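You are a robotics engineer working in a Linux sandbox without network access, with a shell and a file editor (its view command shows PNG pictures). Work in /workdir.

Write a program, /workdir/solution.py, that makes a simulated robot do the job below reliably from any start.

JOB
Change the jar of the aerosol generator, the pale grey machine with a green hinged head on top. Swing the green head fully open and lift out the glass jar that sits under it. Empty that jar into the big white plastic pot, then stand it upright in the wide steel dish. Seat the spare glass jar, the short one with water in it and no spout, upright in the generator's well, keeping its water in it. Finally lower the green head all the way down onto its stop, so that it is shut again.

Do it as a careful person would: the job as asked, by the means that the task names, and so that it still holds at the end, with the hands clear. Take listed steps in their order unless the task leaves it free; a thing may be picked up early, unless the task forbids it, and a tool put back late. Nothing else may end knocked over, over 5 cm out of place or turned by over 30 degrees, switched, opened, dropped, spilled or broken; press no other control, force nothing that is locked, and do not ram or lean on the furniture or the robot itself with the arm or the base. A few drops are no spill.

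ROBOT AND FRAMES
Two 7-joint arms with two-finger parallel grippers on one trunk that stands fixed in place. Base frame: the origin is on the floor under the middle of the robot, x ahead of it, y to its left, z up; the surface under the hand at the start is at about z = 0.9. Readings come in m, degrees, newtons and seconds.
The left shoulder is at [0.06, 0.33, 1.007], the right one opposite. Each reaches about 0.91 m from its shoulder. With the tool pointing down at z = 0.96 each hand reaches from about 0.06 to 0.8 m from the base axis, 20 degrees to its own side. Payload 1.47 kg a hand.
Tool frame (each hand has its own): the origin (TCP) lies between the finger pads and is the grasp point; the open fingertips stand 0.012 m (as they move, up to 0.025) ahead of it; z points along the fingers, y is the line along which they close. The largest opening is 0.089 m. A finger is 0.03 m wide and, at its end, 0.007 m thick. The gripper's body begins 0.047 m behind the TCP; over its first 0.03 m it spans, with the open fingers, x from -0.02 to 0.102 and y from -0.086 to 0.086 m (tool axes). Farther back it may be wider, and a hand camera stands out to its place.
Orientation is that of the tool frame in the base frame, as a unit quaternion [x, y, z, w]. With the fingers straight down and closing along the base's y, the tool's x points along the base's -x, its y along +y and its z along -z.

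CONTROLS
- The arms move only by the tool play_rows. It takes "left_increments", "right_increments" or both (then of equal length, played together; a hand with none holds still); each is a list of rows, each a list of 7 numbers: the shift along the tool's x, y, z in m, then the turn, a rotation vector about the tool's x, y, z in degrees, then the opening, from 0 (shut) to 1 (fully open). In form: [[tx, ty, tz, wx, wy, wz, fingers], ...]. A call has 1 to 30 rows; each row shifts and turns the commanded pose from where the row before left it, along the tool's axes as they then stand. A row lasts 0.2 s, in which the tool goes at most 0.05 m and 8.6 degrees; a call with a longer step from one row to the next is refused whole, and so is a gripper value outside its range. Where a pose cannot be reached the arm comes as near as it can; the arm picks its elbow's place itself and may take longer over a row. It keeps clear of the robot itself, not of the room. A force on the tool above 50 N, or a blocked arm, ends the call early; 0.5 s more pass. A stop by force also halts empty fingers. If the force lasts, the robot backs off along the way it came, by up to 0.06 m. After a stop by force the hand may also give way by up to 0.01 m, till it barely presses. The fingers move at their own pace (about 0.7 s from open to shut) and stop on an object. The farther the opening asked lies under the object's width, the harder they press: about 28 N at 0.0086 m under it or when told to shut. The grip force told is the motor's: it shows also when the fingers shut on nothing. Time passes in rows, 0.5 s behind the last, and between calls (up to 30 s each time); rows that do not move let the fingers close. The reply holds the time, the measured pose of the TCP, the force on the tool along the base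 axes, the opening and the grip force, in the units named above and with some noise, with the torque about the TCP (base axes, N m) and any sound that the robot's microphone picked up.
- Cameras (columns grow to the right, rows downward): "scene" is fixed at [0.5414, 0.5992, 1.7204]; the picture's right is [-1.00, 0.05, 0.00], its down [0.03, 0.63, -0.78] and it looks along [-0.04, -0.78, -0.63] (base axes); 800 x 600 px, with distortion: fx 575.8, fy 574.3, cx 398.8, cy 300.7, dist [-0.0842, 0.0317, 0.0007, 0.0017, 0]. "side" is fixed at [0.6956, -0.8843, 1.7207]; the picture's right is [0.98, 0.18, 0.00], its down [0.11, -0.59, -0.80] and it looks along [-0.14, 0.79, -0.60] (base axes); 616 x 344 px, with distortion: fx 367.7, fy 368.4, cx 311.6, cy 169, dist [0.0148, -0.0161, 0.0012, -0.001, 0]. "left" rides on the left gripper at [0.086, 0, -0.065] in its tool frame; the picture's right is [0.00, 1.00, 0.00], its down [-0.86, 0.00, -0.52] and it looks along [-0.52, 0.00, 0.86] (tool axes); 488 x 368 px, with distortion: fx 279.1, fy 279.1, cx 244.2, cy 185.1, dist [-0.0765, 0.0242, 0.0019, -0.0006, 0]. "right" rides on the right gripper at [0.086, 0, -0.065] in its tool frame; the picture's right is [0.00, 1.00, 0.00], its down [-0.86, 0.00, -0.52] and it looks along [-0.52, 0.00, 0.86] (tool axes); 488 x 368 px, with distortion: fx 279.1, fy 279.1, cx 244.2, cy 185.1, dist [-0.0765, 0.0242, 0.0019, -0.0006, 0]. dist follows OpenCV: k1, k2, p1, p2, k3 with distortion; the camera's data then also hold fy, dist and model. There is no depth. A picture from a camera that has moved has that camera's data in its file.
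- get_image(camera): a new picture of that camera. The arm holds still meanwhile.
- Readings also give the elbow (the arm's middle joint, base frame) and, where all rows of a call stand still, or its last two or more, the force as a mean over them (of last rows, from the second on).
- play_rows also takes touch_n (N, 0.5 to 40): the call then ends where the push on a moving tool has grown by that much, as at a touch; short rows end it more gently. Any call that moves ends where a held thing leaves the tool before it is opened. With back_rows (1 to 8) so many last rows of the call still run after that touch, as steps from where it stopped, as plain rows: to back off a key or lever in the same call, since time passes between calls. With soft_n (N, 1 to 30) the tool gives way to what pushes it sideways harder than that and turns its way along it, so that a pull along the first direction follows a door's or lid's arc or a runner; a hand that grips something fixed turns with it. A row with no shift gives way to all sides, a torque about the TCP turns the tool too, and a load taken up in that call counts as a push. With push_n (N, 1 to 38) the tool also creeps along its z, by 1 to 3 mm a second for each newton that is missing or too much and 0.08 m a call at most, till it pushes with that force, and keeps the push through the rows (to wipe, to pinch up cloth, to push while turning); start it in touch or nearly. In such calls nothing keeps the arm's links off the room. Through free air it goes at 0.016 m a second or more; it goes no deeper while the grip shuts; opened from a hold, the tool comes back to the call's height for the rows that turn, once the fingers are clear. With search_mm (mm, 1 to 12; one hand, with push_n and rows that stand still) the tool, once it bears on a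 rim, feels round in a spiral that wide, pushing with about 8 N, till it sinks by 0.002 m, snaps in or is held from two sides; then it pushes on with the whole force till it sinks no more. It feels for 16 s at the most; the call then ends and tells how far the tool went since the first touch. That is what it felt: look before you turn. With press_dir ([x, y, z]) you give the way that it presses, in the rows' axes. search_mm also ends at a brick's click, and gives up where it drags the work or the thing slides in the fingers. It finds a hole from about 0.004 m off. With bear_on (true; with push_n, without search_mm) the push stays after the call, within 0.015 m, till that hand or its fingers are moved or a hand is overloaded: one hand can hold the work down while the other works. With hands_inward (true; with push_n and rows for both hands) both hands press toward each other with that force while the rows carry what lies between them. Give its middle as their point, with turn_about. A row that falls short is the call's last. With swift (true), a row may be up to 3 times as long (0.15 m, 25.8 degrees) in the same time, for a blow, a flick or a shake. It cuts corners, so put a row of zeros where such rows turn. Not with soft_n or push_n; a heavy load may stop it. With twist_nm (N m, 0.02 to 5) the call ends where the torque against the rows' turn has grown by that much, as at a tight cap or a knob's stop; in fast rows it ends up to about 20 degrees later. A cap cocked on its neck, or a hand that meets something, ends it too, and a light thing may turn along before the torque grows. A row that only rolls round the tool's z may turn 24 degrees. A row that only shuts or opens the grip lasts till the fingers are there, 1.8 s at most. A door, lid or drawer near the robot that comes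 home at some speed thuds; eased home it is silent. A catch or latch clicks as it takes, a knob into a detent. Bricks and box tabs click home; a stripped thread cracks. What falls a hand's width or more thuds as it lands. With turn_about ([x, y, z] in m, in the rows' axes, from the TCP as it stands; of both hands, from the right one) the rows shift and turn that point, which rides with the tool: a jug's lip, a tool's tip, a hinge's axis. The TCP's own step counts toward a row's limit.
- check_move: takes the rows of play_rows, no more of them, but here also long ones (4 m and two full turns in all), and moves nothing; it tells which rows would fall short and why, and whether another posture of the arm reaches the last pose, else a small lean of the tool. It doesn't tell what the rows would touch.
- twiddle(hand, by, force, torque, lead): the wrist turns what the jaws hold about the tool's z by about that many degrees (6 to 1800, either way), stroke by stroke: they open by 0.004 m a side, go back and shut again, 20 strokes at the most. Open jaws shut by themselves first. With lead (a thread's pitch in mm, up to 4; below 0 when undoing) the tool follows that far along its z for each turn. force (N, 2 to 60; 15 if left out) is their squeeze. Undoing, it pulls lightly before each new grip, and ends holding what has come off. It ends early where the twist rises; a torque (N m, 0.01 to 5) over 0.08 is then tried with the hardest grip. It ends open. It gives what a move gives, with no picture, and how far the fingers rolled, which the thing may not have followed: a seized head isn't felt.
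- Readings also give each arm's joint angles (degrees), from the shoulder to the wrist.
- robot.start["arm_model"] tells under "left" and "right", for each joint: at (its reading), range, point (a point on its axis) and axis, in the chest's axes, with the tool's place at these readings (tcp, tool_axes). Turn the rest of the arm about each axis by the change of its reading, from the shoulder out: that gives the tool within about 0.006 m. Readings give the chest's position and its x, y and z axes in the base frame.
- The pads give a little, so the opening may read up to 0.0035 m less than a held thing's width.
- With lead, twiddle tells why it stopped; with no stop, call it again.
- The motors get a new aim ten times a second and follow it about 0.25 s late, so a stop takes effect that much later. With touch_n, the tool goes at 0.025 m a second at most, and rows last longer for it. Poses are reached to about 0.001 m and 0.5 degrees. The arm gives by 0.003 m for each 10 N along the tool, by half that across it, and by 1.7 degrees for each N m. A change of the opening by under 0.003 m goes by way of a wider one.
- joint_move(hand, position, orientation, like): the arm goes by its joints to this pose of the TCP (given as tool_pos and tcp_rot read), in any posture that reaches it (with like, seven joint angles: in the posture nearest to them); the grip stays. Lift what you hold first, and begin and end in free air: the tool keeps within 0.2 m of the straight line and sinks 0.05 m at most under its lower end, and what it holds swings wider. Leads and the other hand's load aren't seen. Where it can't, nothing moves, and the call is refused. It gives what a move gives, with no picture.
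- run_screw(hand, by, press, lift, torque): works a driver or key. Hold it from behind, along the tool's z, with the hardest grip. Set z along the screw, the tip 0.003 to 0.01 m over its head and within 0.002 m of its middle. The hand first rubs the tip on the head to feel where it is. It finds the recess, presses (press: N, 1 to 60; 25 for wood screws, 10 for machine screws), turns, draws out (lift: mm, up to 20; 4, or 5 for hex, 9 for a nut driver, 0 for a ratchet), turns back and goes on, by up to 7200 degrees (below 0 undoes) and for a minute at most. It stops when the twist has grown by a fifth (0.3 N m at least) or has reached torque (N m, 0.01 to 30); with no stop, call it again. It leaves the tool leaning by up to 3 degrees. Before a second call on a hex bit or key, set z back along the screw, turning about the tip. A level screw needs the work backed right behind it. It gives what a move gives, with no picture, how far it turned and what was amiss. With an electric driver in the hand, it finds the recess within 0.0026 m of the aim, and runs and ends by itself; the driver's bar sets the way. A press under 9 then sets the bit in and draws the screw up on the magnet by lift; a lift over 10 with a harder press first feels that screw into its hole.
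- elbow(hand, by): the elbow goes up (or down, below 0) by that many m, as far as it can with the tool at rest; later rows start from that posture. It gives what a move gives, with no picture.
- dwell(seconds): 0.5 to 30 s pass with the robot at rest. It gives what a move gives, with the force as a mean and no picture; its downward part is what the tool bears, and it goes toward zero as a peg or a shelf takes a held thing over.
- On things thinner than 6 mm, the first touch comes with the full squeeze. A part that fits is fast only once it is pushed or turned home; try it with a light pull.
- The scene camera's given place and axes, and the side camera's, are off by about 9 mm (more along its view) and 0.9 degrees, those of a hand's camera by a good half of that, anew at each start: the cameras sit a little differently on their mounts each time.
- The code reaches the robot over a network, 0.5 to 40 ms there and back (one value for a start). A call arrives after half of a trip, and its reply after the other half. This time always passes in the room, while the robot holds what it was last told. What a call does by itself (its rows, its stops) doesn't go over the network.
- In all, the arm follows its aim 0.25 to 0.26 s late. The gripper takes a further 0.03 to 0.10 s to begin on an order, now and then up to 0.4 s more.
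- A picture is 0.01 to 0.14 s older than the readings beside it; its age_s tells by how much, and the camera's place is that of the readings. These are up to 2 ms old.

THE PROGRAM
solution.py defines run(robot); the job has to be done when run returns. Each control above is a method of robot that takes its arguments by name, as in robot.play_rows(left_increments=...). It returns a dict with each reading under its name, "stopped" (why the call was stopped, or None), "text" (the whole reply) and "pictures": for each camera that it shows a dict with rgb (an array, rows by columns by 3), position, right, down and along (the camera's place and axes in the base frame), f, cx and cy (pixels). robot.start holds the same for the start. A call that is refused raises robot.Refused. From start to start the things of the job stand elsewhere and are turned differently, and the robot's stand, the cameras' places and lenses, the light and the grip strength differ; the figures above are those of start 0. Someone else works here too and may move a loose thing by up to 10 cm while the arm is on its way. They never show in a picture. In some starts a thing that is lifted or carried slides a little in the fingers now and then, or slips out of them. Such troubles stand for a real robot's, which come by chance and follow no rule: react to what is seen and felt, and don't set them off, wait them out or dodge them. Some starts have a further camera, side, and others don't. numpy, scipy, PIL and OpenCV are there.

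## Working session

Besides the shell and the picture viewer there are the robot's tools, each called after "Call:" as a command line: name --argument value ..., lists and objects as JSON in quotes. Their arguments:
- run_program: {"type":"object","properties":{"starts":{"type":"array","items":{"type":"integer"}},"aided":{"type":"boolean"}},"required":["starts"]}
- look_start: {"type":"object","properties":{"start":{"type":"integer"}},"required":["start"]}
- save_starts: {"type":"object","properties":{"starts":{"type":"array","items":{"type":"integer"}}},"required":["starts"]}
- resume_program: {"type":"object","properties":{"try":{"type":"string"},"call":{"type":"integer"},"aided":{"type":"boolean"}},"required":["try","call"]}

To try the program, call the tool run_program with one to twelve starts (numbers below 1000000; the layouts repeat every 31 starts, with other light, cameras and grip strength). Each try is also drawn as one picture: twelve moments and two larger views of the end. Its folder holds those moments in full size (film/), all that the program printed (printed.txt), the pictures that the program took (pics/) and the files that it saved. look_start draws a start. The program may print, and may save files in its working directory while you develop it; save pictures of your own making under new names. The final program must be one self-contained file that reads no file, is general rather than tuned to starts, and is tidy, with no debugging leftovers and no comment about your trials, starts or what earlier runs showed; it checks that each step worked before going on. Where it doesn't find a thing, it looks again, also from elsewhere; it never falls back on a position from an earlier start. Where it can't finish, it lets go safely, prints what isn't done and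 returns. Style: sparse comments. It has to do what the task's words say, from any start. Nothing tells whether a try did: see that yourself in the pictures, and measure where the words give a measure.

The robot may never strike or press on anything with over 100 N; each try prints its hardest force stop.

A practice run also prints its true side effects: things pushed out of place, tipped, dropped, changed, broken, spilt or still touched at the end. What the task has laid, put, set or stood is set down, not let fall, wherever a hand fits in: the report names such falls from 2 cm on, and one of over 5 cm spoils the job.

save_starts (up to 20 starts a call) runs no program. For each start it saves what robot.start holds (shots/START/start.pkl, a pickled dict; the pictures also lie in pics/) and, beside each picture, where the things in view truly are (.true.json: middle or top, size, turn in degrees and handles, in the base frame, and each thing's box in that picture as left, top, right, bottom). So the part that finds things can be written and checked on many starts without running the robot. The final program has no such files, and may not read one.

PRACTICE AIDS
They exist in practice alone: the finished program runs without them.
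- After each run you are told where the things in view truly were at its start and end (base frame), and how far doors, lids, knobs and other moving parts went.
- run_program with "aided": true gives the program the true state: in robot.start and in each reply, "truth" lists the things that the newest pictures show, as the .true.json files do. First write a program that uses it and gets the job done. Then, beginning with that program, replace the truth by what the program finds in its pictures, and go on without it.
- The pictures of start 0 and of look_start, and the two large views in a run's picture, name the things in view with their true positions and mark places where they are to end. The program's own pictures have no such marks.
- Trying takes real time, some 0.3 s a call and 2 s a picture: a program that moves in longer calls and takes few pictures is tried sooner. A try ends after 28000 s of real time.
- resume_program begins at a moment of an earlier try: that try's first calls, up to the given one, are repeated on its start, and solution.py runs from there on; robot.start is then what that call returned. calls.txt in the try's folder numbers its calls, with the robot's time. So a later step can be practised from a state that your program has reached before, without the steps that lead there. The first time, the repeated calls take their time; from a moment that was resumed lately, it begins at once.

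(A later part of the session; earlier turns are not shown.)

```bash
cd /workdir && cat src/b3_eyes.py src/b2_fit.py
```

```text
# ---------------------------------------------------------------- looking

class Eyes:
    # The support that a thing needs where it is expected, and how many times as much it needs elsewhere.
    SURE = {POT: 0.18, DISH: 0.21, OLD: 0.3, SPARE: 0.3}
    FAIRLY, CLEARLY = 1.15, 1.4
    LOOKALIKE = {OLD: SPARE, SPARE: OLD, POT: DISH, DISH: POT}

    def __init__(self, job):
        self.job, self.room, self.rng = job, job.room, job.rng
        pictures = job.robot.start["pictures"]
        self.mounts = {camera: np.zeros(6) for camera in pictures}
        self.start_views = [self.view(camera, picture) for camera, picture in pictures.items()]
        self.calibrated = False
        self.axes = dict.fromkeys(SIZES, np.eye(3))

    def view(self, camera, picture):
        hands = {hand.side: (hand.pose, hand.opening) for hand in self.job.hands}
        view = View(camera, picture, self.mounts[camera], hands.get(camera))
        for hand in self.job.hands:
            view.mask_balls(hand.balls())
        return view

    def take(self, camera):
        return self.view(camera, self.job.robot.get_image(camera=camera)["pictures"][camera])

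    def take_fixed(self):
        return [self.take(camera) for camera in self.mounts if camera not in SIDES]

    def water(self, name):
        return None if name == OLD and self.job.emptied else WATER_LEVEL

    def spot_generator(self, views):
        middle, fit = max(map(spot_head, views), key=lambda spot: spot[1])
        if fit > 0.35:
            self.room.generator = Generator([middle[0] - PLATE[:, 0].mean(), middle[1], TABLE + WELL_H], 0.0)
        return fit > 0.35

    def locate_generator(self, views):
        middles = [middle for middle, fit in map(spot_head, views) if fit > 0.4]
        if not middles:
            return False
        gen = self.room.generator
        gen.well[:2] = np.median(middles, 0) - [PLATE[:, 0].mean(), 0]
        gen, (on_head, _) = fit_generator(views, gen, np.array([0.02, 0.02, 0.0001, 5, 3]), (8, 4, 2.5, 2))
        if on_head > 60:
            self.room.generator, self.room.feet[OLD], self.calibrated = gen, gen.well, True
        return on_head > 60

    def survey(self, views, seen_closely):
        """Finds the things of the job and the clutter in pictures from all round; gives what didn't show."""
        room = self.room
        # The pot and the dish partly fit each other's rims, so they are picked as a pair.
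        pair = max(product(self.on_table(POT, views), self.on_table(DISH, views)),
                   key=lambda two: two[0][0] + two[1][0] - (np.linalg.norm(two[0][1] - two[1][1]) < 0.1))
        for name, (score, foot) in zip((POT, DISH), pair):
            if score < self.SURE[name] * (self.FAIRLY if name in seen_closely else self.CLEARLY):
                return name
            room.feet[name] = foot
        # The jars look alike, so the one whose place is known has to be accounted for first.
        for name in sorted((OLD, SPARE), key=lambda jar: jar not in room.feet):
            foot = room.feet.get(name)
            covered = foot is not None and in_well(foot) and room.generator.angle < HEAD_OPEN / 2
            if not (covered or foot is not None and self.near(name, views) or self.anywhere(name, views)):
                return name
        room.set_clutter(clutter_heights(views, room.generator, room.feet))
        return None

    def on_table(self, name, views):
        middle = vec(*self.room.generator.point([-0.25, 0, 0])[:2], TABLE)
        return candidates(name, views, middle, (0.28, 0.66), self.rng, 5, water=self.water(name))

    def credible(self, name, score, foot):
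        """Not the place of its lookalike, nor, unless it shows clearly, that of something else."""
        other = self.room.feet.get(self.LOOKALIKE[name])
        if other is not None and np.linalg.norm(foot - other) < 0.05:
            return False
        return (score > 1.8 * self.SURE[name] or self.room.clutter is None
                or self.room.distance((foot + UP * 0.06)[None], (name, "head"))[0] > 0.015)

    def anywhere(self, name, views):
        """Looks for a jar on the table, in the dish and in the well, whose ring hides much of it."""
        feet, water, needed = self.room.feet, self.water(name), self.CLEARLY * self.SURE[name]
        found = self.on_table(name, views)
        dish, well = feet[DISH] + UP * DISH_FLOOR, self.room.generator.well
        for place, reach, hidden in ((dish, 0.04, 0.0), (well, 0.004, 0.17)):
            score, foot = candidates(name, views, place, (reach, reach), self.rng, 1, water=water)[0]
            found.append((score + hidden, foot))
        found = [(score, foot, np.eye(3)) for score, foot in found if self.credible(name, score, foot)]
        if not any(score > needed + 0.08 or score > needed and in_well(foot) for score, foot, _ in found):
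            found = [fit_leaning(name, views, foot, self.rng, water) for _, foot, _ in found]
        for score, foot, axes in sorted(found, key=lambda item: -item[0]):
            if score > needed and axes[2, 2] > np.cos(np.radians(25)):
                feet[name], self.axes[name] = foot, axes
                return True
        return False

    def near(self, name, views):
        """Looks for a thing at and round its last place."""
        sure, look = self.SURE[name], dict(axes=self.axes[name], water=self.water(name))
        best, place = candidates(name, views, self.room.feet[name], (0.004, 0.004), self.rng, 1, **look)[0]
        if best < self.CLEARLY * sure:
            for score, foot in candidates(name, views, self.room.feet[name], (0.12, 0.12), self.rng, **look):
                if score > max(self.FAIRLY * sure, best + 0.04) and self.credible(name, score, foot):
                    best, place = score, foot
        if best > sure:
            self.room.feet[name] = place
        return best > sure

    def find(self, name, hand):
        views = [self.take(hand.side)]
        if hand.grasp:
            self.held(hand, views[0])
            views += self.take_fixed()
        return self.near(name, views)

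    def head(self, hand):
        view, gen = self.take(hand.side), self.room.generator
        angle, spread = head_angle(view, gen), np.array([0.0015, 0.0015, 0.0007, 0.4, 3])
        fits = [fit_generator([view], Generator(gen.well, gen.yaw, angle + off), spread, (5, 2.5, 2))
                for off in (0, -4, 4)]
        gen, (on_head, _) = max(fits, key=lambda fit: fit[1][0])
        if on_head > 15:
            self.room.generator = gen
        return on_head > 15

    def well(self, hand):
        gen = self.room.generator
        gen.well = vec(*gen.well[:2], TABLE + WELL_H)
        spread = np.array([0.003, 0.003, 0.0002, 0.3, 0.1])
        gen, (_, on_ring) = fit_generator([self.take(hand.side)], gen, spread, (5, 2.5, 2))
        if on_ring > 25:
            self.room.generator = gen
        return self.room.generator.well

    def held(self, hand, view=None, standing=False):
        """Sees how the jar sits in the fingers."""
        grasp, rim, _ = fit_held(view or self.take(hand.side), hand.pose, hand.grasp, self.rng, standing)
        if rim > 0.3:
            hand.grasp = grasp

    def shows_water(self, hand):
        return fit_held(self.take(hand.side), hand.pose, hand.grasp, self.rng, False)[2] > 0.55


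# ---------------------------------------------------------------- shapes and their fits

GLASS_R, GLASS_H = 0.0335, 0.078
RIMS = {POT: ((0.0595, 0.13), (0.056, 0.012)), DISH: ((0.075, 0.04), (0.063, 0.012))}


def cylinder_outline(foot, axes, radius, height, eye, count=48):
    """The outline of cylinders as seen from `eye`: the far part of the top, the near part of the foot, the sides."""
    local = apply(np.swapaxes(axes, -1, -2), eye - foot)
    bearing = np.degrees(np.arctan2(local[..., 1:2], local[..., :1]))
    half = np.degrees(np.arccos(np.minimum(radius / np.hypot(local[..., :1], local[..., 1:2]), 1)))
    around = (np.arange(count) + 0.5) * 360.0 / count - 180.0
    out = heading(bearing + around)
    arcs = np.stack([out * radius + UP * height * (np.abs(around) > half)[..., None], np.cross(UP, out), out], -2)
    ups = (np.arange(count // 8) + 0.5) / (count // 8)
    out = heading(bearing + half * np.repeat([1, -1], len(ups)))
    sides = np.stack(np.broadcast_arrays(out * radius + UP * height * np.tile(ups, 2)[:, None], UP, out), -2)
    return placed(np.concatenate([arcs, sides], -3), foot, axes)


def plate_outline(eye):
    """Edges of the head's plate between a face turned to `eye` and one turned away, in the head's frame."""
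    edges = []
    for along in range(3):
        i, j = (along + 1) % 3, (along + 2) % 3
        for a, b in ((0, 0), (0, 1), (1, 0), (1, 1)):
            ends, out = PLATE.copy(), np.zeros(3)
            ends[:, i], ends[:, j], out[i], out[j] = PLATE[a, i], PLATE[b, j], 2 * a - 1, 2 * b - 1
            turned = ((eye - ends[0]) * out)[[i, j]]
            if turned.prod() < 0:
                ends -= out * PLATE_ROUNDING * (1 - np.hypot(*turned) / np.abs(turned).sum())
                ends[:, along] += [0.004, -0.004]
                edges.append(segment(*ends, out, (16, 12, 1)[along]))
    return np.concatenate(edges)


def leaning(lean):
    """Axes of jars whose tops lean by these degrees toward x and y."""
    return Rotation.from_rotvec(np.radians(vec(-lean[..., 1], lean[..., 0], 0.0)).reshape(-1, 3)).as_matrix().reshape(
        lean.shape[:-1] + (3, 3))


def pooled(results, doubt):
    """The mean support over all that is in view; `doubt` is a share of a picture counted as showing nothing."""
    seen = sum(seen.mean(-1) for _, seen in results)
    return sum((support * seen).mean(-1) for support, seen in results) / (seen + doubt * np.sqrt(np.maximum(seen, 1)))


def support(name, views, feet, slack, axes=np.eye(3), water=WATER_LEVEL):
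    """How well the pictures bear out a thing at each of these places, give or take `slack` (about 0 to 1)."""
    count = 24 if slack > 0.003 else 48
    feet = feet + (UP - axes[..., 2]) * GRIP_HEIGHT
    results = []
    for view in views:
        eye = view.pose()[0]
        pixels = slack * view.lens[0, 0] / np.median(np.linalg.norm(feet + UP * 0.04 - eye, axis=-1))
        blur = float(np.clip(np.round(pixels * 2) / 2, 1.0, 8.0))
        if name in RIMS:
            results += [view.edge_along(placed(circle(*rim, count), feet), blur) for rim in RIMS[name]]
            if name == POT:
                results.append(view.edge_along(cylinder_outline(feet, axes, POT_R, POT_H, eye, count), blur))
        else:
            results.append(view.glass_inside(cylinder_outline(feet, axes, GLASS_R, GLASS_H, eye, count), blur))
            if water is not None:
                surface = feet + axes[..., 2] * np.asarray(water)[..., None]
                results.append(view.glass_inside(placed(circle(WATER_R, 0, count), surface), blur))
    return pooled(results, 0.25 * np.sqrt(len(results) / len(views)))


def candidates(name, views, middle, reach, rng, count=4, **look):
    """The places within `reach` of `middle`, at its height, where the thing shows best: (support, foot), best first."""
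    def grid(centre, half, step):
        places = centre + vec(*np.meshgrid(*(np.arange(-r, r + step / 2, step) for r in half), indexing="ij"), 0.0)
        return places.reshape(-1, 3), np.concatenate([support(name, views, part, step / 2, **look) for part in
                                                      np.array_split(places, 1 + places.size // 4500)])

    places, coarse = grid(middle, reach, 0.008)
    peaks = np.where(coarse == ndimage.maximum_filter(coarse, 7), coarse, -1).ravel()
    found = []
    for peak in places[np.argsort(-peaks)[:count]]:
        near, fine = grid(peak, np.minimum(reach, 0.024), 0.004)
        place = near[fine.argmax()]
        for slack in (0.002, 0.001):
            shift, score = climb(lambda s: support(name, views, place + vec(*s.T, 0.0), slack, **look),
                                 [0, 0], [1.5 * slack] * 2, rng, 3, 40)
            place = place + vec(*shift, 0.0)
        found.append((score, place))
    return sorted(found, key=lambda item: -item[0])


def fit_leaning(name, views, foot, rng, water):
    """A jar near `foot` that may stand tilted on something: (support, foot, axes)."""
    x = np.r_[foot, 0.0, 0.0]
    for slack, spread in ((0.003, [0.005, 0.005, 0.005, 8, 8]), (0.001, [0.0015, 0.0015, 0.0015, 2, 2])):
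        x, score = climb(lambda s: support(name, views, s[:, :3], slack, leaning(s[:, 3:]), water), x, spread, rng)
    return score, x[:3], leaning(x[3:])


def climb(score, start, spread, rng, rounds=7, count=200):
    """Random search for the best score, narrowing round the best samples."""
    best, mean, root = np.array(start, float), np.array(start, float), np.diag(spread)
    for _ in range(rounds):
        samples = np.r_[[best], mean + rng.normal(size=(count, len(mean))) @ root.T]
        scores = score(samples)
        order = np.argsort(-scores)[:count // 8]
        best, mean = samples[order[0]], samples[order].mean(0)
        scatter = np.cov(samples[order].T) + 0.1 * root @ root.T
        root = np.linalg.cholesky(scatter + 1e-14 * np.eye(len(mean)))
    return best, scores.max()


def fit_generator(views, gen, spread, reaches):
    """Fits the head's plate and the well's ring to the edges near them.

    `spread` is how sure x, y, z, yaw and angle are beforehand. Also gives how many points of each lie on an edge."""
    def frames(x):
        g = Generator(x[:3], *x[3:])
        return g.head_frame(), (g.well, g.axes)

    start = np.r_[gen.well, gen.yaw, gen.angle]
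    x = start
    for reach in reaches:
        nudged = [frames(x + step) for step in np.diag(spread) * 0.01]
        rows, offsets, parts = [], [], []
        for view in views:
            for part, (origin, axes) in enumerate(frames(x)):
                eye = (view.pose()[0] - origin) @ axes
                local = cylinder_outline(np.zeros(3), np.eye(3), RING_R, RING_H, eye) if part else plate_outline(eye)
                curve = placed(local, origin, axes)
                pixels, normals, found = view.snap("dark" if part else "green", curve, reach, 0.02)
                found &= view.shows(pixels) > 0
                if part:
                    found &= view.sample(view.blurred("green", 2.0), pixels) < 0.04
                here = view.project(curve[:, 0])
                rates = [((view.project(placed(local, *n[part])[:, 0]) - here) * normals).sum(1) for n in nudged]
                rows.append(np.transpose(rates)[found] * 100)
                offsets.append(((pixels - here) * normals).sum(1)[found])
                parts += [part] * found.sum()
        rows, offsets, change = np.concatenate(rows), np.concatenate(offsets), np.zeros(5)
        for scale in np.geomspace(reach, max(0.6, reach / 6), 6):
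            weighted = rows.T / (scale ** 2 + (rows @ change - offsets) ** 2)
            change = np.linalg.solve(weighted @ rows + np.eye(5), weighted @ offsets - (x - start) / spread)
        x = x + change * spread
    return Generator(x[:3], *x[3:]), np.bincount(np.int_(parts), np.abs(rows @ change - offsets) < 1.2, 2)


def spot_head(view):
    """The shut head as the patch of its colour that is nearest its size: its middle, and how well the size fits."""
    colour = cv2.GaussianBlur(view.field("balanced"), (0, 0), 1.0)
    mask = (view.blurred("green", 1.0) > 0.4 * colour.max(2) + 0.02) & (view.valid > 0)
    size = np.prod(np.ptp(PLATE, axis=0)[:2])
    best = None, 0.0
    for contour in cv2.findContours(mask.astype(np.uint8), cv2.RETR_EXTERNAL, cv2.CHAIN_APPROX_NONE)[0]:
        points = view.at_height(contour[:, 0], TABLE + WELL_H + PLATE[:, 2].mean())[:, :2].astype(np.float32)
        middle, sides, _ = cv2.minAreaRect(points)
        ratio = cv2.contourArea(points) / (1.2 * size)
        fit = min(ratio, 1 / (ratio + 1e-9)) * (max(sides) < 0.22)
        if fit > best[1]:
            best = np.array(middle), fit
    return best


def head_angle(view, gen):
    """Roughly how far the head is open."""
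    green, scores = view.blurred("green", 2.0), []
    angles = np.arange(0.0, HEAD_OPEN + 1)
    for angle in angles:
        origin, axes = Generator(gen.well, gen.yaw, angle).head_frame()
        pixels, normals = view.across(placed(plate_outline((view.pose()[0] - origin) @ axes), origin, axes))
        scores.append(np.sum(view.sample(green, pixels - 3 * normals) - view.sample(green, pixels + 3 * normals)))
    return angles[np.argmax(scores)]


def fit_held(view, pose, grasp, rng, standing):
    """The grasp as the jar's rim and water line show it, and how well each of the two shows.

    While the jar is still standing its height is known, and the water's level is measured instead."""
    azimuth = np.degrees(np.arctan2(pose[1][0, 1], -pose[1][1, 1]))
    forward, across = heading(azimuth), heading(azimuth + 90)
    tilt = np.degrees(np.arctan2(-pose[1][:, 2] @ UP, pose[1][:, 2] @ forward)) - grasp.pitch
    start = np.array([grasp.ahead, grasp.height, tilt, 0.0, grasp.level, grasp.rim])

    def parts(x, blur):
        axes = turn(across, x[:, 2])
        feet = pose[0] - apply(axes, x[:, :1] * forward + x[:, 1:2] * UP) + x[:, 3:4] * across
        rim = placed(circle(JAR_R, 0, 64), feet + axes[..., 2] * x[:, 5:6], axes)
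        water = placed(circle(WATER_R, 0, 48), feet + axes[..., 2] * x[:, 4:5])
        return [pooled([(view.glass_inside(curve, blur)[0] + 0.5 * view.edge_along(curve, blur)[0],
                         view.sample(view.framed, view.across(curve)[0]))], 0.05) for curve in (rim, water)]

    def search(origin, spread, blur):
        def score(steps):
            x = origin + steps * spread
            rim, water = parts(x, blur)
            return (rim + water * (1.0 if grasp.level > JAR_FLOOR else 0.35)
                    - 0.12 * (1 - 1 / (1 + ((x[:, 2] - tilt) / 4) ** 2)) - (x[:, 3] / 0.006) ** 2)
        steps, best = climb(score, np.zeros(6), np.ones(6), rng, 6, 300)
        return best, origin + steps * spread

    if standing:
        free, guesses = np.array([1, 0, 0, 1, 1, 1]), [(0.0, [0.003, 0, 0, 0.001, 0.004, 0.002])]
    else:
        free = np.array([1, 1, 1, 1, 0, 0])
        guesses = [(0.0, [0.003, 0.003, 2, 0.0005, 0, 0]), (0.008, [0.005, 0.008, 7, 0.0005, 0, 0]),
                   (0.024, [0.005, 0.008, 4, 0.0005, 0, 0])]
    rough = [search(start + [0, slide, 0, 0, 0, 0], spread, 4.0)[1] for slide, spread in guesses]
    _, x = max((search(x, free * [0.0007, 0.001, 1, 0.0004, 0.0015, 0.001], 1.0) for x in rough), key=lambda r: r[0])
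    return Grasp(grasp.pitch + tilt - x[2], *x[[0, 1, 4, 5]]), *(part[0] for part in parts(x[None], 1.0))


def level_slice(views, z, step, shape):
    """The pictures laid on a level plane: how well their edges agree there, and in how many it shows bare."""
    grain, seen, bare = (np.zeros(shape + extra, np.float32) for extra in ((2,), (), ()))
    for view in views:
        p, rot = view.pose()
        if p[2] < z + 0.06:
            continue
        plane = view.lens @ rot.T @ np.c_[[0, step, 0], [step, 0, 0], vec(*Room.CORNER[:2] + step / 2, z) - p]
        ahead = plane[2, 0] * np.arange(shape[1]) + plane[2, 1] * np.arange(shape[0])[:, None] + plane[2, 2] > 0
        grey, plain = (cv2.warpPerspective(image, plane, shape[::-1], flags=cv2.INTER_LINEAR | cv2.WARP_INVERSE_MAP,
                                           borderValue=outside)
                       for image, outside in ((np.where(view.valid, view.blurred("dark", 0.7), np.nan), np.nan),
                                              (view.field("bare"), 0)))
        gx, gy = (cv2.Sobel(grey, cv2.CV_32F, k, 1 - k, scale=0.125) for k in (1, 0))
        known = np.isfinite(gx + gy) & ahead
        gx[~known] = gy[~known] = 0
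        square = gx ** 2 + gy ** 2 + 0.012 ** 2
        grain += np.dstack([(gx ** 2 - gy ** 2) / square, 2 * gx * gy / square])
        seen += known
        bare += plain * ahead * (1.0 if view.hand else 0.5)
    return cv2.GaussianBlur(np.hypot(*np.moveaxis(grain, 2, 0)) / (seen + 1), (0, 0), 1.2) * (seen >= 4), bare


def clutter_heights(views, gen, feet):
    """How high other things than those of the job stand on each cell of the table."""
    fine = 4
    step, shape = Room.CELL / fine, (Room.SHAPE[0] * fine, Room.SHAPE[1] * fine)
    on_table = level_slice(views, TABLE, step, shape)[1] >= 2
    hidden, highest_edge, highest_hidden = np.ones(shape, bool), np.zeros(shape), np.zeros(shape)
    for height in np.arange(0.0175, 0.33, 0.005):
        agreement, bare = level_slice(views, TABLE + height, step, shape)
        hidden &= bare < 1
        highest_hidden[hidden] = height
        highest_edge[hidden & (agreement > 0.42 + max(height - 0.13, 0) * 1.5)] = height
    highest_edge[:np.argmax(on_table.mean(1) > 0.2) + round(0.03 / step)] = 0

    edges, hull = (np.percentile(heights.reshape(Room.SHAPE[0], fine, Room.SHAPE[1], fine), 70, axis=(1, 3))
                   for heights in (highest_edge, highest_hidden))
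    for name, foot in feet.items():
        near = np.linalg.norm((Room.cells() - foot)[..., :2], axis=2) - SIZES[name][0]
        edges[near < (0.03 if name in RIMS else 0.014)] = hull[near < 0.014] = 0
    edges = ndimage.maximum_filter(np.minimum(edges, ndimage.rank_filter(edges, -4, 5)), 3)
    # Thin things show few edges toward the back of the bench, so there all that may hide something counts.
    x, y, _ = np.moveaxis((Room.cells() - gen.well) @ gen.axes, 2, 0)
    heights = np.minimum(hull, np.maximum(edges, np.interp(x, [-0.12, -0.09, -0.03, 0.0], [0, 0.15, 0.15, 0.33])))
    return np.where((np.abs(y) < 0.16) & (x > -0.2), np.minimum(heights, 0.085), heights)
```

```bash
cd /workdir && cat src/c_hand.py src/d_plan.py
```

```text
# ---------------------------------------------------------------- one hand

class Hand:
    PARKED = np.radians([-42.0, -26.0, -15.0, 84.0, -9.0, 116.0, 10.0])

    def __init__(self, job, side):
        self.job, self.robot, self.side = job, job.robot, side
        self.arm = Arm(job.robot.start, side)
        self.fingers = 1.0
        self.aim = self.pose
        self.parked = False
        self.grasp = None

    def read(self, name):
        return np.array(self.job.reading[f"{self.side}_{name}"], float)

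    @property
    def pose(self):
        return self.read("tool_pos"), Rotation.from_quat(self.read("tcp_rot")).as_matrix()

    @property
    def q(self):
        return np.radians(self.read("joint angles"))

    @property
    def opening(self):
        return float(self.read("opening"))

    @property
    def azimuth(self):
        across = self.aim[1][:, 1]
        return float(np.degrees(np.arctan2(across[0], -across[1])))

    @property
    def foot(self):
        return self.aim[0] - self.grasp.pose(0.0, self.azimuth)[0]

    def balls(self, q=None):
        return np.c_[self.arm.balls((self.q if q is None else q)[None])[0], self.arm.radii]

    def shifted(self, shift):
        return self.aim[0] + shift, self.aim[1]

    def backed(self, distance):
        return self.shifted(-self.aim[1][:, 2] * distance)

    def call(self, control, **arguments):
        self.job.reading = control(**arguments)
        if self.grasp and self.opening < 2 * JAR_R - 0.007:
            self.grasp, self.aim = None, self.pose
            raise Slipped
        return self.job.reading["stopped"]

    def rest(self, seconds=0.5):
        self.call(self.robot.dwell, seconds=seconds)

    def play(self, rows, **options):
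        return self.call(self.robot.play_rows, **{self.side + "_increments": rows}, **options)

    def set_fingers(self, width):
        self.fingers = float(np.clip(width / MAX_OPENING, 0, 1))
        self.play([[0, 0, 0, 0, 0, 0, self.fingers]] * 3)

    def feel_down(self):
        """Feels round under a light push for the hole that the held thing has just missed."""
        self.play([[0, 0, 0, 0, 0, 0, self.fingers]] * 3, push_n=5, search_mm=6, press_dir=(-UP @ self.aim[1]).tolist())
        self.aim = self.pose

    def raise_elbow(self):
        if self.call(self.robot.elbow, hand=self.side, by=0.3):
            self.aim = self.pose

    def rows(self, path, step, degrees):
        count = steps_for(path, step, degrees)
        times = np.linspace(0, 1, count + 1)
        if count > 2:
            pace = np.r_[0.3, 0.7, np.ones(count - 1), 0.7, 0.3]
            times = np.r_[0, np.cumsum(pace)] / pace.sum()
        poses = [self.aim] + [path(t) for t in times[1:]]
        rows = []
        for a, b in zip(poses, poses[1:]):
            piece = line(a, b)
            parts = steps_for(piece, 0.049, 8.5)
            for k in range(parts):
                (p0, r0), (p1, r1) = piece(k / parts), piece((k + 1) / parts)
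                row = [*(r0.T @ (p1 - p0)), *np.degrees(rotvec(r0.T @ r1)), self.fingers]
                rows.append(([float(v) for v in row], (p1, r1)))
        return rows

    def move(self, path, step=0.03, degrees=6.0, touch=None):
        """Follows a path (or goes straight to a pose); tells whether it got to the end."""
        rows = self.rows(path if callable(path) else line(self.aim, path), step, degrees)
        options = {"touch_n": touch} if touch else {}
        for k in range(0, len(rows), 30):
            stopped = self.play([row for row, _ in rows[k:k + 30]], **options)
            self.aim = rows[k:k + 30][-1][1]
            p, rot = self.pose
            if (stopped or "out of reach" in self.job.reading["text"] or np.linalg.norm(p - self.aim[0]) > 0.012
                    or np.linalg.norm(rotvec(rot.T @ self.aim[1])) > 0.1):
                self.rest()
                self.aim = self.pose
                return False
        if np.linalg.norm(self.read("ft_force")) < 5:
            # Small errors would add up from move to move.
            self.aim = self.pose[0], self.aim[1]
        return True

    def must(self, path, **options):
        if not self.move(path, **options):
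            raise Failure(f"the {self.side} arm was stopped on its way")

    def carrying(self, foot, azimuth=None):
        return self.grasp.carry(self.foot, self.azimuth, foot, self.azimuth if azimuth is None else azimuth)

    def travel(self, plan):
        self.parked = False
        for name in ("via", "entry"):
            if not self.move((plan[name], plan[name + " axes"]), step=0.045, degrees=8.0):
                return False
            self.raise_elbow()
        return not plan["descent"] or self.move(self.shifted(-UP * plan["descent"]), touch=5)


# ---------------------------------------------------------------- ways of doing each step

class Planner:
    POUR_TILT = 118.0
    STAND_OFF = 0.09

    def __init__(self, job):
        self.job, self.room, self.rng = job, job.room, job.rng

    def plans(self, hand, count, other_parked, **choices):
        other = self.job.other(hand)
        others = np.r_[other.balls(other.PARKED if other_parked and not other.parked else None), MAST_BALLS]
        choices = {name: np.broadcast_to(v, (count,) + np.shape(v)[1:]) for name, v in choices.items()}
        return Plans(hand.arm, self.room, others, np.tile(hand.q, (count, 1)), **choices)

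    def travel(self, hand, goal, count, descent=0.0, other_parked=True, **choices):
        """Ways to the goal poses by a random waypoint, with the elbow raised there and over the goal."""
        entry = np.broadcast_to(goal[0] + UP * descent, (count, 3)), np.broadcast_to(goal[1], (count, 3, 3))
        p, rot = line(hand.aim, entry)(0.5)
        noise = self.rng.normal(size=(count, 5)) * self.rng.uniform(0, 1, (count, 1))
        p[:, 2] = np.maximum(p[:, 2], self.rng.uniform(1.12, 1.3, count))
        via = (p + noise[:, :3] * [0.1, 0.12, 0.03],
               turn(UP, noise[:, 3] * 150) @ rot @ turn([0, 1, 0], noise[:, 4] * 35))
        plans = self.plans(hand, count, other_parked, descent=descent, **choices)
        plans.choices.update({"via": via[0], "via axes": via[1], "entry": entry[0], "entry axes": entry[1]})
        plans.follow(line(hand.aim, via), 1.8, leaving=True)
        plans.keep(count * 2 // 3)
        plans.raise_elbow()
        plans.follow(line((plans["via"], plans["via axes"]), (plans["entry"], plans["entry axes"])), 1.8)
        plans.keep(count // 3)
        plans.raise_elbow()
        entry = plans["entry"], plans["entry axes"]
        plans.follow(line(entry, (entry[0] - UP * descent, entry[1])))
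        return plans

    def park(self, hand):
        plans = self.travel(hand, hand.arm.pose(hand.PARKED[None]), 240, other_parked=False)
        plans.extra += 0.3 * np.linalg.norm(plans.q - hand.PARKED, axis=1)
        return plans.best()

    def unwind(self, hand):
        """A way to some free pose in which the joints are less wound up."""
        count = 600
        share = self.rng.uniform(0.3, 1.0, (count, 1))
        places, axes = hand.arm.pose(hand.q + (hand.PARKED - hand.q) * share + self.rng.normal(0, 0.3, (count, 7)))
        places[:, 2] = np.maximum(places[:, 2], 1.2)
        plans = self.travel(hand, (places, axes), count, other_parked=False)
        plans.extra += np.linalg.norm(plans.q - hand.PARKED, axis=1)
        return plans.best()

    def view(self, hand, place, azimuth, pitch):
        count = 300
        off = self.rng.normal(size=(count, 4)) * self.rng.uniform(0, 1, (count, 1))
        pose = place + off[:, :3] * [0.04, 0.04, 0.02], facing(azimuth + off[:, 3] * 12, pitch)
        plans = self.travel(hand, pose, count, other_parked=False, off=np.linalg.norm(off, axis=1))
        plans.extra += 0.5 * plans["off"]
        return plans.best()

    def view_of(self, hand, foot):
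        count = 600
        rot = facing(self.rng.uniform(-180, 180, count), self.rng.uniform(45, 85, count))
        return self.travel(hand, (foot + UP * 0.03 - rot[..., 2] * 0.33, rot), count, other_parked=False).best()

    def head(self, stop, hand, chosen=None):
        gen = self.room.generator
        view, near = gen.view_pose(gen.angle), gen.pinch_pose(gen.angle, 0.05)
        plans = self.plans(hand, 1, False) if chosen else self.travel(hand, view, 300)
        for path in (line(view, near), line(near, gen.pinch_pose(gen.angle)), gen.swing(gen.angle, stop),
                     line(gen.pinch_pose(stop), gen.view_pose(stop))):
            plans.follow(path, ignore=("head",))
        return plans.best()

    def errand(self, name, hand, chosen=None):
        """Picking up a jar and all that is still to do with it; with `chosen`, by that grasp from close by."""
        gen, foot = self.room.generator, self.room.feet[name]
        near = (name, DISH) if np.linalg.norm(foot - self.room.feet[DISH]) < DISH_R else (name,)
        if chosen:
            plans = self.plans(hand, 1, False, pick=chosen["pick"], pitch=chosen["pitch"])
            plans.follow(line(hand.aim, Grasp(chosen["pitch"]).pose(foot, chosen["pick"], 0.1)), leaving=True)
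        else:
            count = 1200
            pick = gen.yaw + self.rng.uniform(-1, 1, count) * (38 if in_well(foot) else 160)
            pitch = self.rng.uniform(25, 36, count)
            plans = self.travel(hand, Grasp(pitch).pose(foot, pick, 0.1), count, 0.1, pick=pick, pitch=pitch)
        grasp = Grasp(plans["pitch"])
        plans.follow(line(grasp.pose(foot, plans["pick"], 0.1), grasp.pose(foot, plans["pick"])), ignore=near)
        plans.extra += 0.002 * (plans["pitch"] - 31) ** 2
        plans.keep(100)
        plans.choices.update(foot=np.tile(foot, (len(plans.q), 1)), azimuth=plans["pick"])
        self.carry(plans, foot + UP * CLEAR, plans["pick"], name, low=True)
        self.carry(plans, gen.door(plans["pick"]) if in_well(foot) else above(foot), plans["pick"], name, low=True)
        plans.keep(50)
        return self.onward(plans, name)

    def holding(self, hand):
        return self.plans(hand, 1, False, pitch=hand.grasp.pitch, foot=hand.foot[None], azimuth=hand.azimuth)

    def onward(self, plans, name):
        if name == SPARE:
            return self.seat(plans, name)
        if not self.job.emptied:
            self.pour(plans, self.room.feet[POT])
        return self.set_down(plans, self.room.feet[DISH] + UP * DISH_FLOOR, name)

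    def carry(self, plans, foot, azimuth, *ignore, low=False):
        foot = np.broadcast_to(foot, plans["foot"].shape)
        path = Grasp(plans["pitch"]).carry(plans["foot"], plans["azimuth"], foot, azimuth)
        plans.follow(path, ignore=ignore, loaded=True if low else "clear")
        plans.choices.update(foot=foot, azimuth=azimuth)

    def pour(self, plans, pot):
        count = plans.branch(900)
        plans.choices.update(pour=plans["azimuth"] + self.rng.uniform(-150, 150, count),
                             aside=self.rng.uniform(-75, 75, count))
        self.carry(plans, above(pot, plans["pour"], self.STAND_OFF + JAR_R), plans["pour"], OLD)
        plans.keep(400)
        plans.raise_elbow(ignore=(OLD,), loaded=True)
        self.carry(plans, pour_foot(pot, plans["pour"], plans["aside"]), plans["pour"], OLD, low=True)
        for a, b in ((0.0, self.POUR_TILT), (self.POUR_TILT, 0.0)):
            grasp = Grasp(plans["pitch"])
            plans.follow(lambda t: grasp.pouring(pot, plans["pour"], plans["aside"], a + (b - a) * t),
                         ignore=(OLD,), loaded=True)
            plans.keep(40)
        self.carry(plans, above(plans["foot"]), plans["pour"], OLD, low=True)

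    def set_down(self, plans, place, name):
        count = plans.branch(560)
        plans.choices["down"] = plans["azimuth"] + self.rng.uniform(-170, 170, count)
        self.carry(plans, above(place, plans["down"], self.STAND_OFF), plans["down"], name)
        plans.keep(200)
        plans.raise_elbow(ignore=(name,), loaded=True)
        self.carry(plans, above(place), plans["down"], name)
        self.carry(plans, place, plans["down"], name, DISH, low=True)
        grasp = Grasp(plans["pitch"])
        left = grasp.pose(place, plans["down"], 0.1)
        plans.follow(line(grasp.pose(place, plans["down"]), left), ignore=(name, DISH))
        plans.follow(line(left, (left[0] + UP * 0.07, left[1])), ignore=(name, DISH))
        return plans.best()

    def seat(self, plans, name):
        gen = self.room.generator
        count = plans.branch(400)
        azimuth = plans.choices["seat"] = gen.yaw + self.rng.uniform(-40, 40, count)
        self.carry(plans, gen.door(azimuth), azimuth, name)
        plans.raise_elbow(ignore=(name,), loaded=True)
        self.carry(plans, gen.well + UP * CLEAR, azimuth, name, low=True)
        self.carry(plans, gen.well, azimuth, name, low=True)
        grasp = Grasp(plans["pitch"])
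        plans.follow(line(grasp.pose(gen.well, azimuth), grasp.pose(gen.well, azimuth, 0.1)), ignore=(name,))
        return plans.best()
```

```bash
cd /workdir && cat src/a_core.py
```

```text
"""Changes the jar of the aerosol generator."""
from contextlib import suppress
from itertools import product

import cv2
import numpy as np
from scipy import ndimage
from scipy.optimize import least_squares
from scipy.spatial.transform import Rotation

TABLE = 0.9
UP = np.array([0.0, 0.0, 1.0])
SIDES = ("left", "right")

JAR_R, JAR_H = 0.034, 0.079
WATER_R, WATER_LEVEL, JAR_FLOOR = 0.032, 0.021, 0.005
POT_R, POT_H = 0.061, 0.13
DISH_R, DISH_H, DISH_FLOOR = 0.074, 0.042, 0.014
OLD, SPARE, POT, DISH = "old jar", "spare jar", "pot", "dish"
SIZES = {OLD: (JAR_R, JAR_H), SPARE: (JAR_R, JAR_H), POT: (POT_R, POT_H), DISH: (DISH_R, DISH_H)}

# The generator's frame: origin in the middle of the well's floor, x toward the hinge.
WELL_H = 0.1
RING_R, RING_H = 0.0439, 0.0185
PIVOT = np.array([0.089, 0.0, 0.09])
PINCH = np.array([-0.064, 0.0, 0.094])
PLATE = np.array([[-0.0492, -0.0394, 0.0824], [0.0936, 0.0394, 0.1]])
PLATE_ROUNDING = 0.004
TAB_WIDTH = 0.036
HEAD_OPEN = 100.0

MAX_OPENING = 0.0886
GRIP_HEIGHT = 0.046
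CARRY_Z = 1.075
CLEAR = 0.055


class Failure(Exception):
    pass


class Slipped(Exception):
    pass


# ---------------------------------------------------------------- geometry

def vec(x, y, z):
    return np.stack(np.broadcast_arrays(x, y, z), -1).astype(float)


def heading(azimuth):
    a = np.radians(azimuth)
    return vec(np.cos(a), np.sin(a), 0.0)


def turn(axis, degrees):
    return Rotation.from_rotvec(np.asarray(axis) * np.radians(degrees)[..., None]).as_matrix()


def apply(rot, v):
    return (rot @ np.asarray(v)[..., None])[..., 0]


def facing(azimuth, pitch):
    """Tool axes with the fingers closing level and the camera on top; pitch is downward."""
    a, p = np.radians(azimuth), np.radians(pitch)
    x = vec(np.sin(p) * np.cos(a), np.sin(p) * np.sin(a), np.cos(p))
    z = vec(np.cos(p) * np.cos(a), np.cos(p) * np.sin(a), -np.sin(p))
    return np.stack([x, np.cross(z, x), z], -1)


def rotvec(rot):
    return Rotation.from_matrix(rot).as_rotvec()


def wrap(degrees):
    return (np.asarray(degrees) + 180.0) % 360.0 - 180.0


def tip_ahead(opening):
    """How far the fingertips stand ahead of the TCP; they swing on 55 mm links."""
    return np.sqrt(0.055 ** 2 - (0.0355 - (MAX_OPENING - opening) / 2) ** 2) - 0.030


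def line(a, b):
    """The straight path between two poses, as a function on 0..1."""
    spin = rotvec(np.swapaxes(a[1], -1, -2) @ b[1])
    return lambda t: (a[0] + (b[0] - a[0]) * t, a[1] @ Rotation.from_rotvec(spin * t).as_matrix())


def steps_for(path, step, degrees):
    poses = [path(t) for t in np.linspace(0, 1, 7)]
    most = 0.0
    for (p0, r0), (p1, r1) in zip(poses, poses[1:]):
        angle = np.linalg.norm(rotvec(np.swapaxes(r0, -1, -2) @ r1), axis=-1).max()
        most = max(most, np.linalg.norm(p1 - p0, axis=-1).max() / step, np.degrees(angle) / degrees)
    return max(1, int(np.ceil(6 * most)))


def above(foot, azimuth=0.0, back=0.0):
    return foot * [1, 1, 0] + UP * CARRY_Z - heading(azimuth) * back


def in_well(foot):
    return foot[2] > TABLE + WELL_H / 2


def pour_foot(pot, azimuth, aside):
    return pot + UP * (POT_H + 0.025) - heading(azimuth + aside) * (JAR_R + 0.012)


class Generator:
    def __init__(self, well, yaw, angle=0.0):
        self.well, self.yaw, self.angle = np.array(well, float), float(yaw), float(angle)
        self.axes = turn(UP, self.yaw)

    def door(self, azimuth):
        """Where a jar's foot passes on its way into or out of the well."""
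        return above(self.well, self.yaw + wrap(azimuth - self.yaw) / 2, 0.12)

    def point(self, local):
        return self.well + np.asarray(local) @ self.axes.T

    def head_point(self, local, angle):
        return self.point(PIVOT + (np.asarray(local) - PIVOT) @ turn([0, 1, 0], angle).T)

    def head_frame(self):
        return self.head_point([0, 0, 0], self.angle), self.axes @ turn([0, 1, 0], self.angle)

    def view_pose(self, angle):
        t = angle / HEAD_OPEN
        return self.point([-0.14 + 0.11 * t, 0, 0.17 + 0.065 * t]), facing(self.yaw, 24.0 - 21.0 * t)

    def pinch_pose(self, angle, back=0.0, tilt=12.0):
        """The fingertips on the tab's edges; the tab swivels between them as the head swings."""
        rot = facing(self.yaw, tilt * (1 - angle / HEAD_OPEN) - 5.0 * angle / HEAD_OPEN)
        depth = 0.004 - 0.001 * angle / HEAD_OPEN
        return self.head_point(PINCH, angle) + rot @ [0.009, 0, depth - tip_ahead(TAB_WIDTH) - back], rot

    def swing(self, start, end):
        return lambda t: self.pinch_pose(start + (end - start) * t)

    def press_pose(self, stop, gap):
        """Shut fingertips `gap` off the head where it lies on a stop, on the side that pushes it there."""
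        if stop == HEAD_OPEN:
            rot, edge = facing(self.yaw, -5.0), self.head_point([-0.042, 0, 0.083 - gap], stop)
        else:
            rot, edge = facing(self.yaw, 25.0), self.head_point([-0.06, 0, 0.098 + gap], stop)
        return edge + rot @ [0.015, 0, -tip_ahead(0.0)], rot


class Grasp:
    """A jar in the fingers: the tool's pitch with the jar upright, and the TCP from the jar's foot."""

    def __init__(self, pitch, ahead=-0.003, height=GRIP_HEIGHT, level=WATER_LEVEL, rim=JAR_H):
        self.pitch, self.ahead, self.height, self.level, self.rim = pitch, ahead, height, level, rim

    def pose(self, foot, azimuth, back=0.0):
        rot = facing(azimuth, self.pitch)
        return foot + heading(azimuth) * self.ahead + UP * self.height - rot[..., 2] * back, rot

    def carry(self, foot0, azimuth0, foot1, azimuth1):
        return lambda t: self.pose(foot0 + (foot1 - foot0) * t, azimuth0 + wrap(azimuth1 - azimuth0) * t)

    def pouring(self, pot, azimuth, aside, tilt):
        """The jar tipped about its lip over the pot, `aside` degrees off the way the hand points."""
        way = heading(azimuth + aside)
        lip = pot + UP * (POT_H + max(JAR_H * np.cos(np.radians(tilt)) + 0.025, 0.05)) - way * 0.012
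        p, rot = self.pose(lip - UP * JAR_H - way * JAR_R, azimuth)
        tip = turn(np.cross(UP, way), tilt)
        return lip + apply(tip, p - lip), tip @ rot


# ---------------------------------------------------------------- arm model and planning

# Balls round the links: link, middle from the shoulder with all joints at zero, radius. Offsets count both ways.
LINK_BALLS = np.array([[link, x, s * y, z, r] for link, x, y, z, r in (
    (0, 0, 0, -0.2, 0.06), (0, 0, 0, -0.1, 0.056), (1, 0, 0, 0, 0.062),
    (2, 0, 0.06, 0, 0.058), (2, 0, 0.07, 0.06, 0.05), (2, 0, 0.035, 0.125, 0.058), (2, 0, 0, 0.19, 0.056),
    (3, 0.02, 0, 0.25, 0.06), (3, 0.052, 0, 0.293, 0.058),
    (4, 0.052, 0.06, 0.293, 0.052), (4, 0.03, 0.065, 0.35, 0.048), (4, -0.01, 0.03, 0.41, 0.055),
    (4, -0.025, 0, 0.45, 0.052),
    (5, -0.025, 0, 0.52, 0.05), (5, -0.025, 0.04, 0.58, 0.042), (5, -0.025, 0.04, 0.635, 0.047),
    (6, -0.025, 0, 0.635, 0.05), (6, -0.065, 0, 0.635, 0.046), (6, -0.101, 0, 0.625, 0.046),
    (6, -0.101, 0, 0.68, 0.045)) for s in ((1, -1) if y else (1,))])
# Balls round the hand in the tool frame.
HAND_BALLS = np.array(
    [[0, 0, -0.16, 0.047], [0.092, 0, -0.076, 0.02], [0.06, 0, -0.105, 0.016], [-0.044, 0, -0.102, 0.022]]
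    + [[0, s * y, z, r] for s in (1, -1) for y, z, r in (
        (0.02, -0.108, 0.038), (0.064, -0.062, 0.022), (0.026, -0.068, 0.021),
        (0.056, -0.03, 0.016), (0.046, -0.002, 0.014))])
MAST_BALLS = np.array([[-0.08, 0, z, 0.04] for z in np.arange(0.8, 1.5, 0.06)] + [[-0.07, 0, 1.56, 0.12]])


class Arm:
    """Kinematics for many postures at once (rows of q, in radians)."""

    def __init__(self, start, side):
        model = start["arm_model"][side]
        chest_axes = np.array(start["chest axes"]).T
        chest = np.array(start["chest position"])
        self.zero = np.radians(model["at"])
        self.low, self.high = np.radians(model["range"]).T
        self.points = np.array(model["point"]) @ chest_axes.T + chest
        axes = np.array(model["axis"]) @ chest_axes.T
        self.axes = axes / np.linalg.norm(axes, axis=1)[:, None]
        self.cross = np.array([np.cross(np.eye(3), a) for a in self.axes])
        self.tcp = chest_axes @ model["tcp"] + chest
        self.tool = Rotation.from_matrix(chest_axes @ np.array(model["tool_axes"]).T).as_matrix()
        self.shoulder = self.points[1]
        self.link = np.r_[LINK_BALLS[:, 0].astype(int), [7] * len(HAND_BALLS)]
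        self.radii = np.r_[LINK_BALLS[:, 4], HAND_BALLS[:, 3]]
        rots, shifts = self.frames(np.zeros((1, 7)))
        links = LINK_BALLS[:, 0].astype(int)
        middles = LINK_BALLS[:, 1:4] + self.shoulder - shifts[0, links]
        self.middles = np.r_[apply(np.swapaxes(rots[0, links], 1, 2), middles),
                             self.tcp + HAND_BALLS[:, :3] @ self.tool.T]

    def frames(self, q):
        rots, shifts = [np.broadcast_to(np.eye(3), (len(q), 3, 3))], [np.zeros((len(q), 3))]
        for i, k in enumerate(self.cross):
            a = (q[:, i] - self.zero[i])[:, None, None]
            rots.append(rots[-1] @ (np.eye(3) + np.sin(a) * k + (1 - np.cos(a)) * (k @ k)))
            shifts.append(shifts[-1] + (rots[-2] - rots[-1]) @ self.points[i])
        return np.stack(rots, 1), np.stack(shifts, 1)

    def pose(self, q):
        rots, shifts = self.frames(q)
        return rots[:, 7] @ self.tcp + shifts[:, 7], rots[:, 7] @ self.tool

    def balls(self, q):
        rots, shifts = self.frames(q)
        return np.einsum("nbij,bj->nbi", rots[:, self.link], self.middles) + shifts[:, self.link]

    def rates(self, q):
        """The tool's pose, how each joint moves it, and how each joint lifts the elbow."""
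        rots, shifts = self.frames(q)
        p = rots[:, 7] @ self.tcp + shifts[:, 7]
        axes = np.einsum("nbij,bj->nbi", rots[:, :7], self.axes)
        points = np.einsum("nbij,bj->nbi", rots[:, :7], self.points) + shifts[:, :7]
        lift = np.cross(axes, points[:, 3:4] - points)[..., 2] * (np.arange(7) < 3)
        return (p, rots[:, 7] @ self.tool), np.concatenate([np.cross(axes, p[:, None] - points), axes], 2), lift

    @staticmethod
    def least_change(rates, motion):
        square = np.swapaxes(rates, 1, 2) @ rates + 1e-5 * np.eye(6)
        return (rates @ np.linalg.solve(square, motion[..., None]))[..., 0]

    def toward(self, q, pose, rounds=2):
        """Least-change steps to a pose, as the robot takes them; gives the postures and their misses."""
        for k in range(rounds + 1):
            (p, rot), rates, _ = self.rates(q)
            error = np.c_[pose[0] - p, rotvec(pose[1] @ np.swapaxes(rot, 1, 2))]
            if k == rounds:
                return q, np.linalg.norm(error * [1, 1, 1, 0.2, 0.2, 0.2], axis=1)
            dq = self.least_change(rates, error)
            q = np.clip(q + dq / np.maximum(1.0, np.abs(dq).max(1, keepdims=True) / 0.6), self.low, self.high)

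    def raising(self, q):
        """The postures on the elbow's way up, with the tool at rest; it stops just short of the top."""
        pose, postures, heights = self.pose(q), [], []
        for _ in range(11):
            rots, shifts = self.frames(q)
            postures.append(q)
            heights.append(rots[:, 3, 2] @ self.points[3] + shifts[:, 3, 2])
            _, rates, lift = self.rates(q)
            way = lift - self.least_change(rates, np.einsum("nj,njk->nk", lift, rates))
            q = self.toward(q + 0.25 * way / (np.linalg.norm(way, axis=1, keepdims=True) + 1e-9), pose, 1)[0]
        left = np.max(heights, 0) - heights
        last = np.argmax(left < 0.0035, 0) * (left[0] > 0.005)
        return [np.array(postures)[last * k // 3, np.arange(len(q))] for k in (1, 2, 3)]


def box_distance(points, low, high):
    d = np.maximum(np.asarray(low) - points, points - np.asarray(high))
    return np.linalg.norm(np.maximum(d, 0), axis=-1) + np.minimum(d.max(-1), 0)


class Room:
    """What the arms have to keep clear of."""
    CELL = 0.01
    CORNER = np.array([0.1, -0.9, TABLE])
    SHAPE = (90, 180, 45)

    def __init__(self):
        self.generator = None
        self.feet = {}
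        self.clutter = None

    @classmethod
    def cells(cls):
        x, y = (np.indices(cls.SHAPE[:2]) + 0.5) * cls.CELL
        return cls.CORNER + vec(x, y, 0.0)

    def set_clutter(self, heights):
        free = (np.arange(self.SHAPE[2]) + 0.5) * self.CELL > heights[..., None]
        self.clutter = (ndimage.distance_transform_edt(free) * self.CELL - 0.002).astype(np.float32)

    def distance(self, points, ignore=()):
        d = box_distance(points, [0.14, -2, 0], [2, 2, TABLE])
        if self.clutter is None:
            d = np.minimum(d, box_distance(points, [0.22, -2, 0], [2, 2, TABLE + 0.15]))
            d = np.minimum(d, 0.68 - points[..., 0])
        else:
            cells = (points - self.CORNER) / self.CELL - 0.5
            outside = np.linalg.norm(cells - np.clip(cells, 0, np.array(self.SHAPE) - 1), axis=-1) * self.CELL
            field = ndimage.map_coordinates(self.clutter, np.moveaxis(cells, -1, 0), order=1, mode="nearest")
            d = np.minimum(d, field + outside)
        if self.generator is None:
            return np.minimum(d, 0.45 - points[..., 0] + np.maximum(0.35 - np.abs(points[..., 1]), 0))
        local = (points - self.generator.well) @ self.generator.axes
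        boxes = [([-0.09, -0.09, -0.1], [0.115, 0.09, 0.0]),  # body
                 ([0.055, -0.05, 0.0], [0.115, 0.05, 0.11]),  # hinge post
                 ([0.045, -2, 0.37], [1, 2, 1]),  # shelf
                 ([0.2, -2, -1], [1, 2, 1]),  # wall
                 ([-0.28, 0.7, -1], [1, 2, 1])]  # tall apparatus at the bench's far end
        for low, high in boxes:
            d = np.minimum(d, box_distance(local, low, high))
        if "head" not in ignore:
            local = PIVOT + (local - PIVOT) @ turn([0, 1, 0], self.generator.angle)
            d = np.minimum(d, box_distance(local, [-0.078, -0.042, 0.08], [0.095, 0.042, 0.125]))
            d = np.minimum(d, box_distance(local, [0.011, -0.005, 0.014], [0.021, 0.005, 0.08]))  # dip tube
        for name, foot in self.feet.items():
            if name not in ignore:
                radius, height = SIZES[name]
                side = np.linalg.norm(points[..., :2] - foot[:2], axis=-1) - radius
                top = points[..., 2] - foot[2] - height
                d = np.minimum(d, np.hypot(np.maximum(side, 0), np.maximum(top, 0))
                               + np.minimum(np.maximum(side, top), 0))
        return d


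class Plans:
    """Candidate ways of doing a move, each followed through the arm model and given a cost."""
    TOO_COSTLY = 8.0

    def __init__(self, arm, room, others, q, **choices):
        self.arm, self.room, self.others = arm, room, others
        self.q = q
        self.choices = choices
        self.worst = np.zeros((len(q), 4))
        self.extra = np.zeros(len(q))

    def __getitem__(self, name):
        return self.choices[name]

    def cost(self):
        return ((self.worst ** 2) @ [4.0, 2.0, 2.0, 1.0] + self.extra
                + self.TOO_COSTLY * (self.worst[:, :3].max(1) >= 1))

    def select(self, index):
        self.q, self.worst, self.extra = self.q[index], self.worst[index], self.extra[index]
        self.choices = {name: values[index] for name, values in self.choices.items()}

    def keep(self, count):
        self.select(np.argsort(self.cost())[:count])

    def branch(self, count):
        self.select(np.arange(count) % len(self.q))
        return count

    def best(self):
        cost = self.cost()
        k = int(np.argmin(cost))
        choices = {name: values[k] for name, values in self.choices.items()}
        return dict(choices, cost=cost[k], worst=self.worst[k], q=self.q[k])

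    def crowding(self, q, ignore=(), loaded=False):
        """Nearness to the room, to the robot itself and to the joints' ends; 1 means touching."""
        arm = self.arm
        balls, radii, link = arm.balls(q), arm.radii, arm.link
        if loaded:
            balls = np.concatenate([balls, balls[:, [-1, -6]].mean(1, keepdims=True)], 1)
            radii, link = np.r_[radii, 0.05], np.r_[link, 7]
        moving = link >= 2
        moving[len(arm.link):] = loaded == "clear"
        gaps = self.room.distance(balls[:, moving], ignore) - radii[moving]
        room = (1 - gaps / np.where(link[moving] == 7, 0.02, 0.045)).max(1)

        def gap(a, ra, b, rb):
            square = (a ** 2).sum(-1)[..., None] + (b ** 2).sum(-1)[..., None, :] - 2 * a @ np.swapaxes(b, -1, -2)
            return (np.sqrt(np.maximum(square, 0)) - ra[:, None] - rb).min((1, 2))

        own = np.minimum(gap(balls[:, link >= 5], radii[link >= 5], balls[:, link <= 2], radii[link <= 2]),
                         gap(balls[:, link == 7], radii[link == 7], balls[:, link == 3], radii[link == 3]))
        own = np.minimum(own, gap(balls[:, link >= 3], radii[link >= 3], self.others[:, :3], self.others[:, 3]) - 0.022)
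        wrist = gap(balls[:, link == 7][:, 1:], radii[link == 7][1:], balls[:, link == 5], radii[link == 5])
        ends = np.degrees(np.minimum(q - arm.low, arm.high - q)).min(1)
        if self.room.clutter is None:
            # Turned far out, the shoulder's bulge sweeps the bench's edge, where something may stand.
            ends = np.minimum(ends, 70 + np.degrees(q[:, 0]))
        return np.c_[room, np.maximum(1 - (own - 0.01) / 0.05, 1 - wrist / 0.03), 1 - (ends - 3) / 22].clip(0)

    def check(self, allowed=0.0, **context):
        crowding = self.crowding(self.q, **context)
        self.worst[:, :3] = np.maximum(self.worst[:, :3], np.where(crowding > allowed, crowding, 0))

    def raise_elbow(self, **context):
        start = self.q
        for self.q in self.arm.raising(start):
            self.check(**context)
        self.extra += 0.03 * np.linalg.norm(self.q - start, axis=1)

    def follow(self, path, stride=1.0, leaving=False, **context):
        """With `leaving`, nearness that is there already isn't counted while it fades."""
        allowed = self.crowding(self.q[:1], **context) + 0.02 if leaving else 0.0
        count = steps_for(path, 0.03 * stride, 7.0 * stride)
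        last = path(0.0)
        for t in np.linspace(0, 1, count + 1)[1:]:
            pose = path(t)
            q, miss = self.arm.toward(self.q, pose)
            if np.mean(miss > 0.001) > 0.2:
                q, miss = self.arm.toward(q, pose, 3)
            moved = np.linalg.norm(q - self.q, axis=1)
            size = (np.linalg.norm(pose[0] - last[0], axis=-1) / 0.2 + 0.02
                    + np.linalg.norm(rotvec(np.swapaxes(last[1], -1, -2) @ pose[1]), axis=-1))
            self.q, last = q, pose
            self.extra += 0.015 * moved + np.where(miss > 0.002, self.TOO_COSTLY, 0)
            self.worst[:, 3] = np.maximum(self.worst[:, 3], (moved / size - 2.5) / 5)
            self.check(allowed * (t < 1), **context)
```

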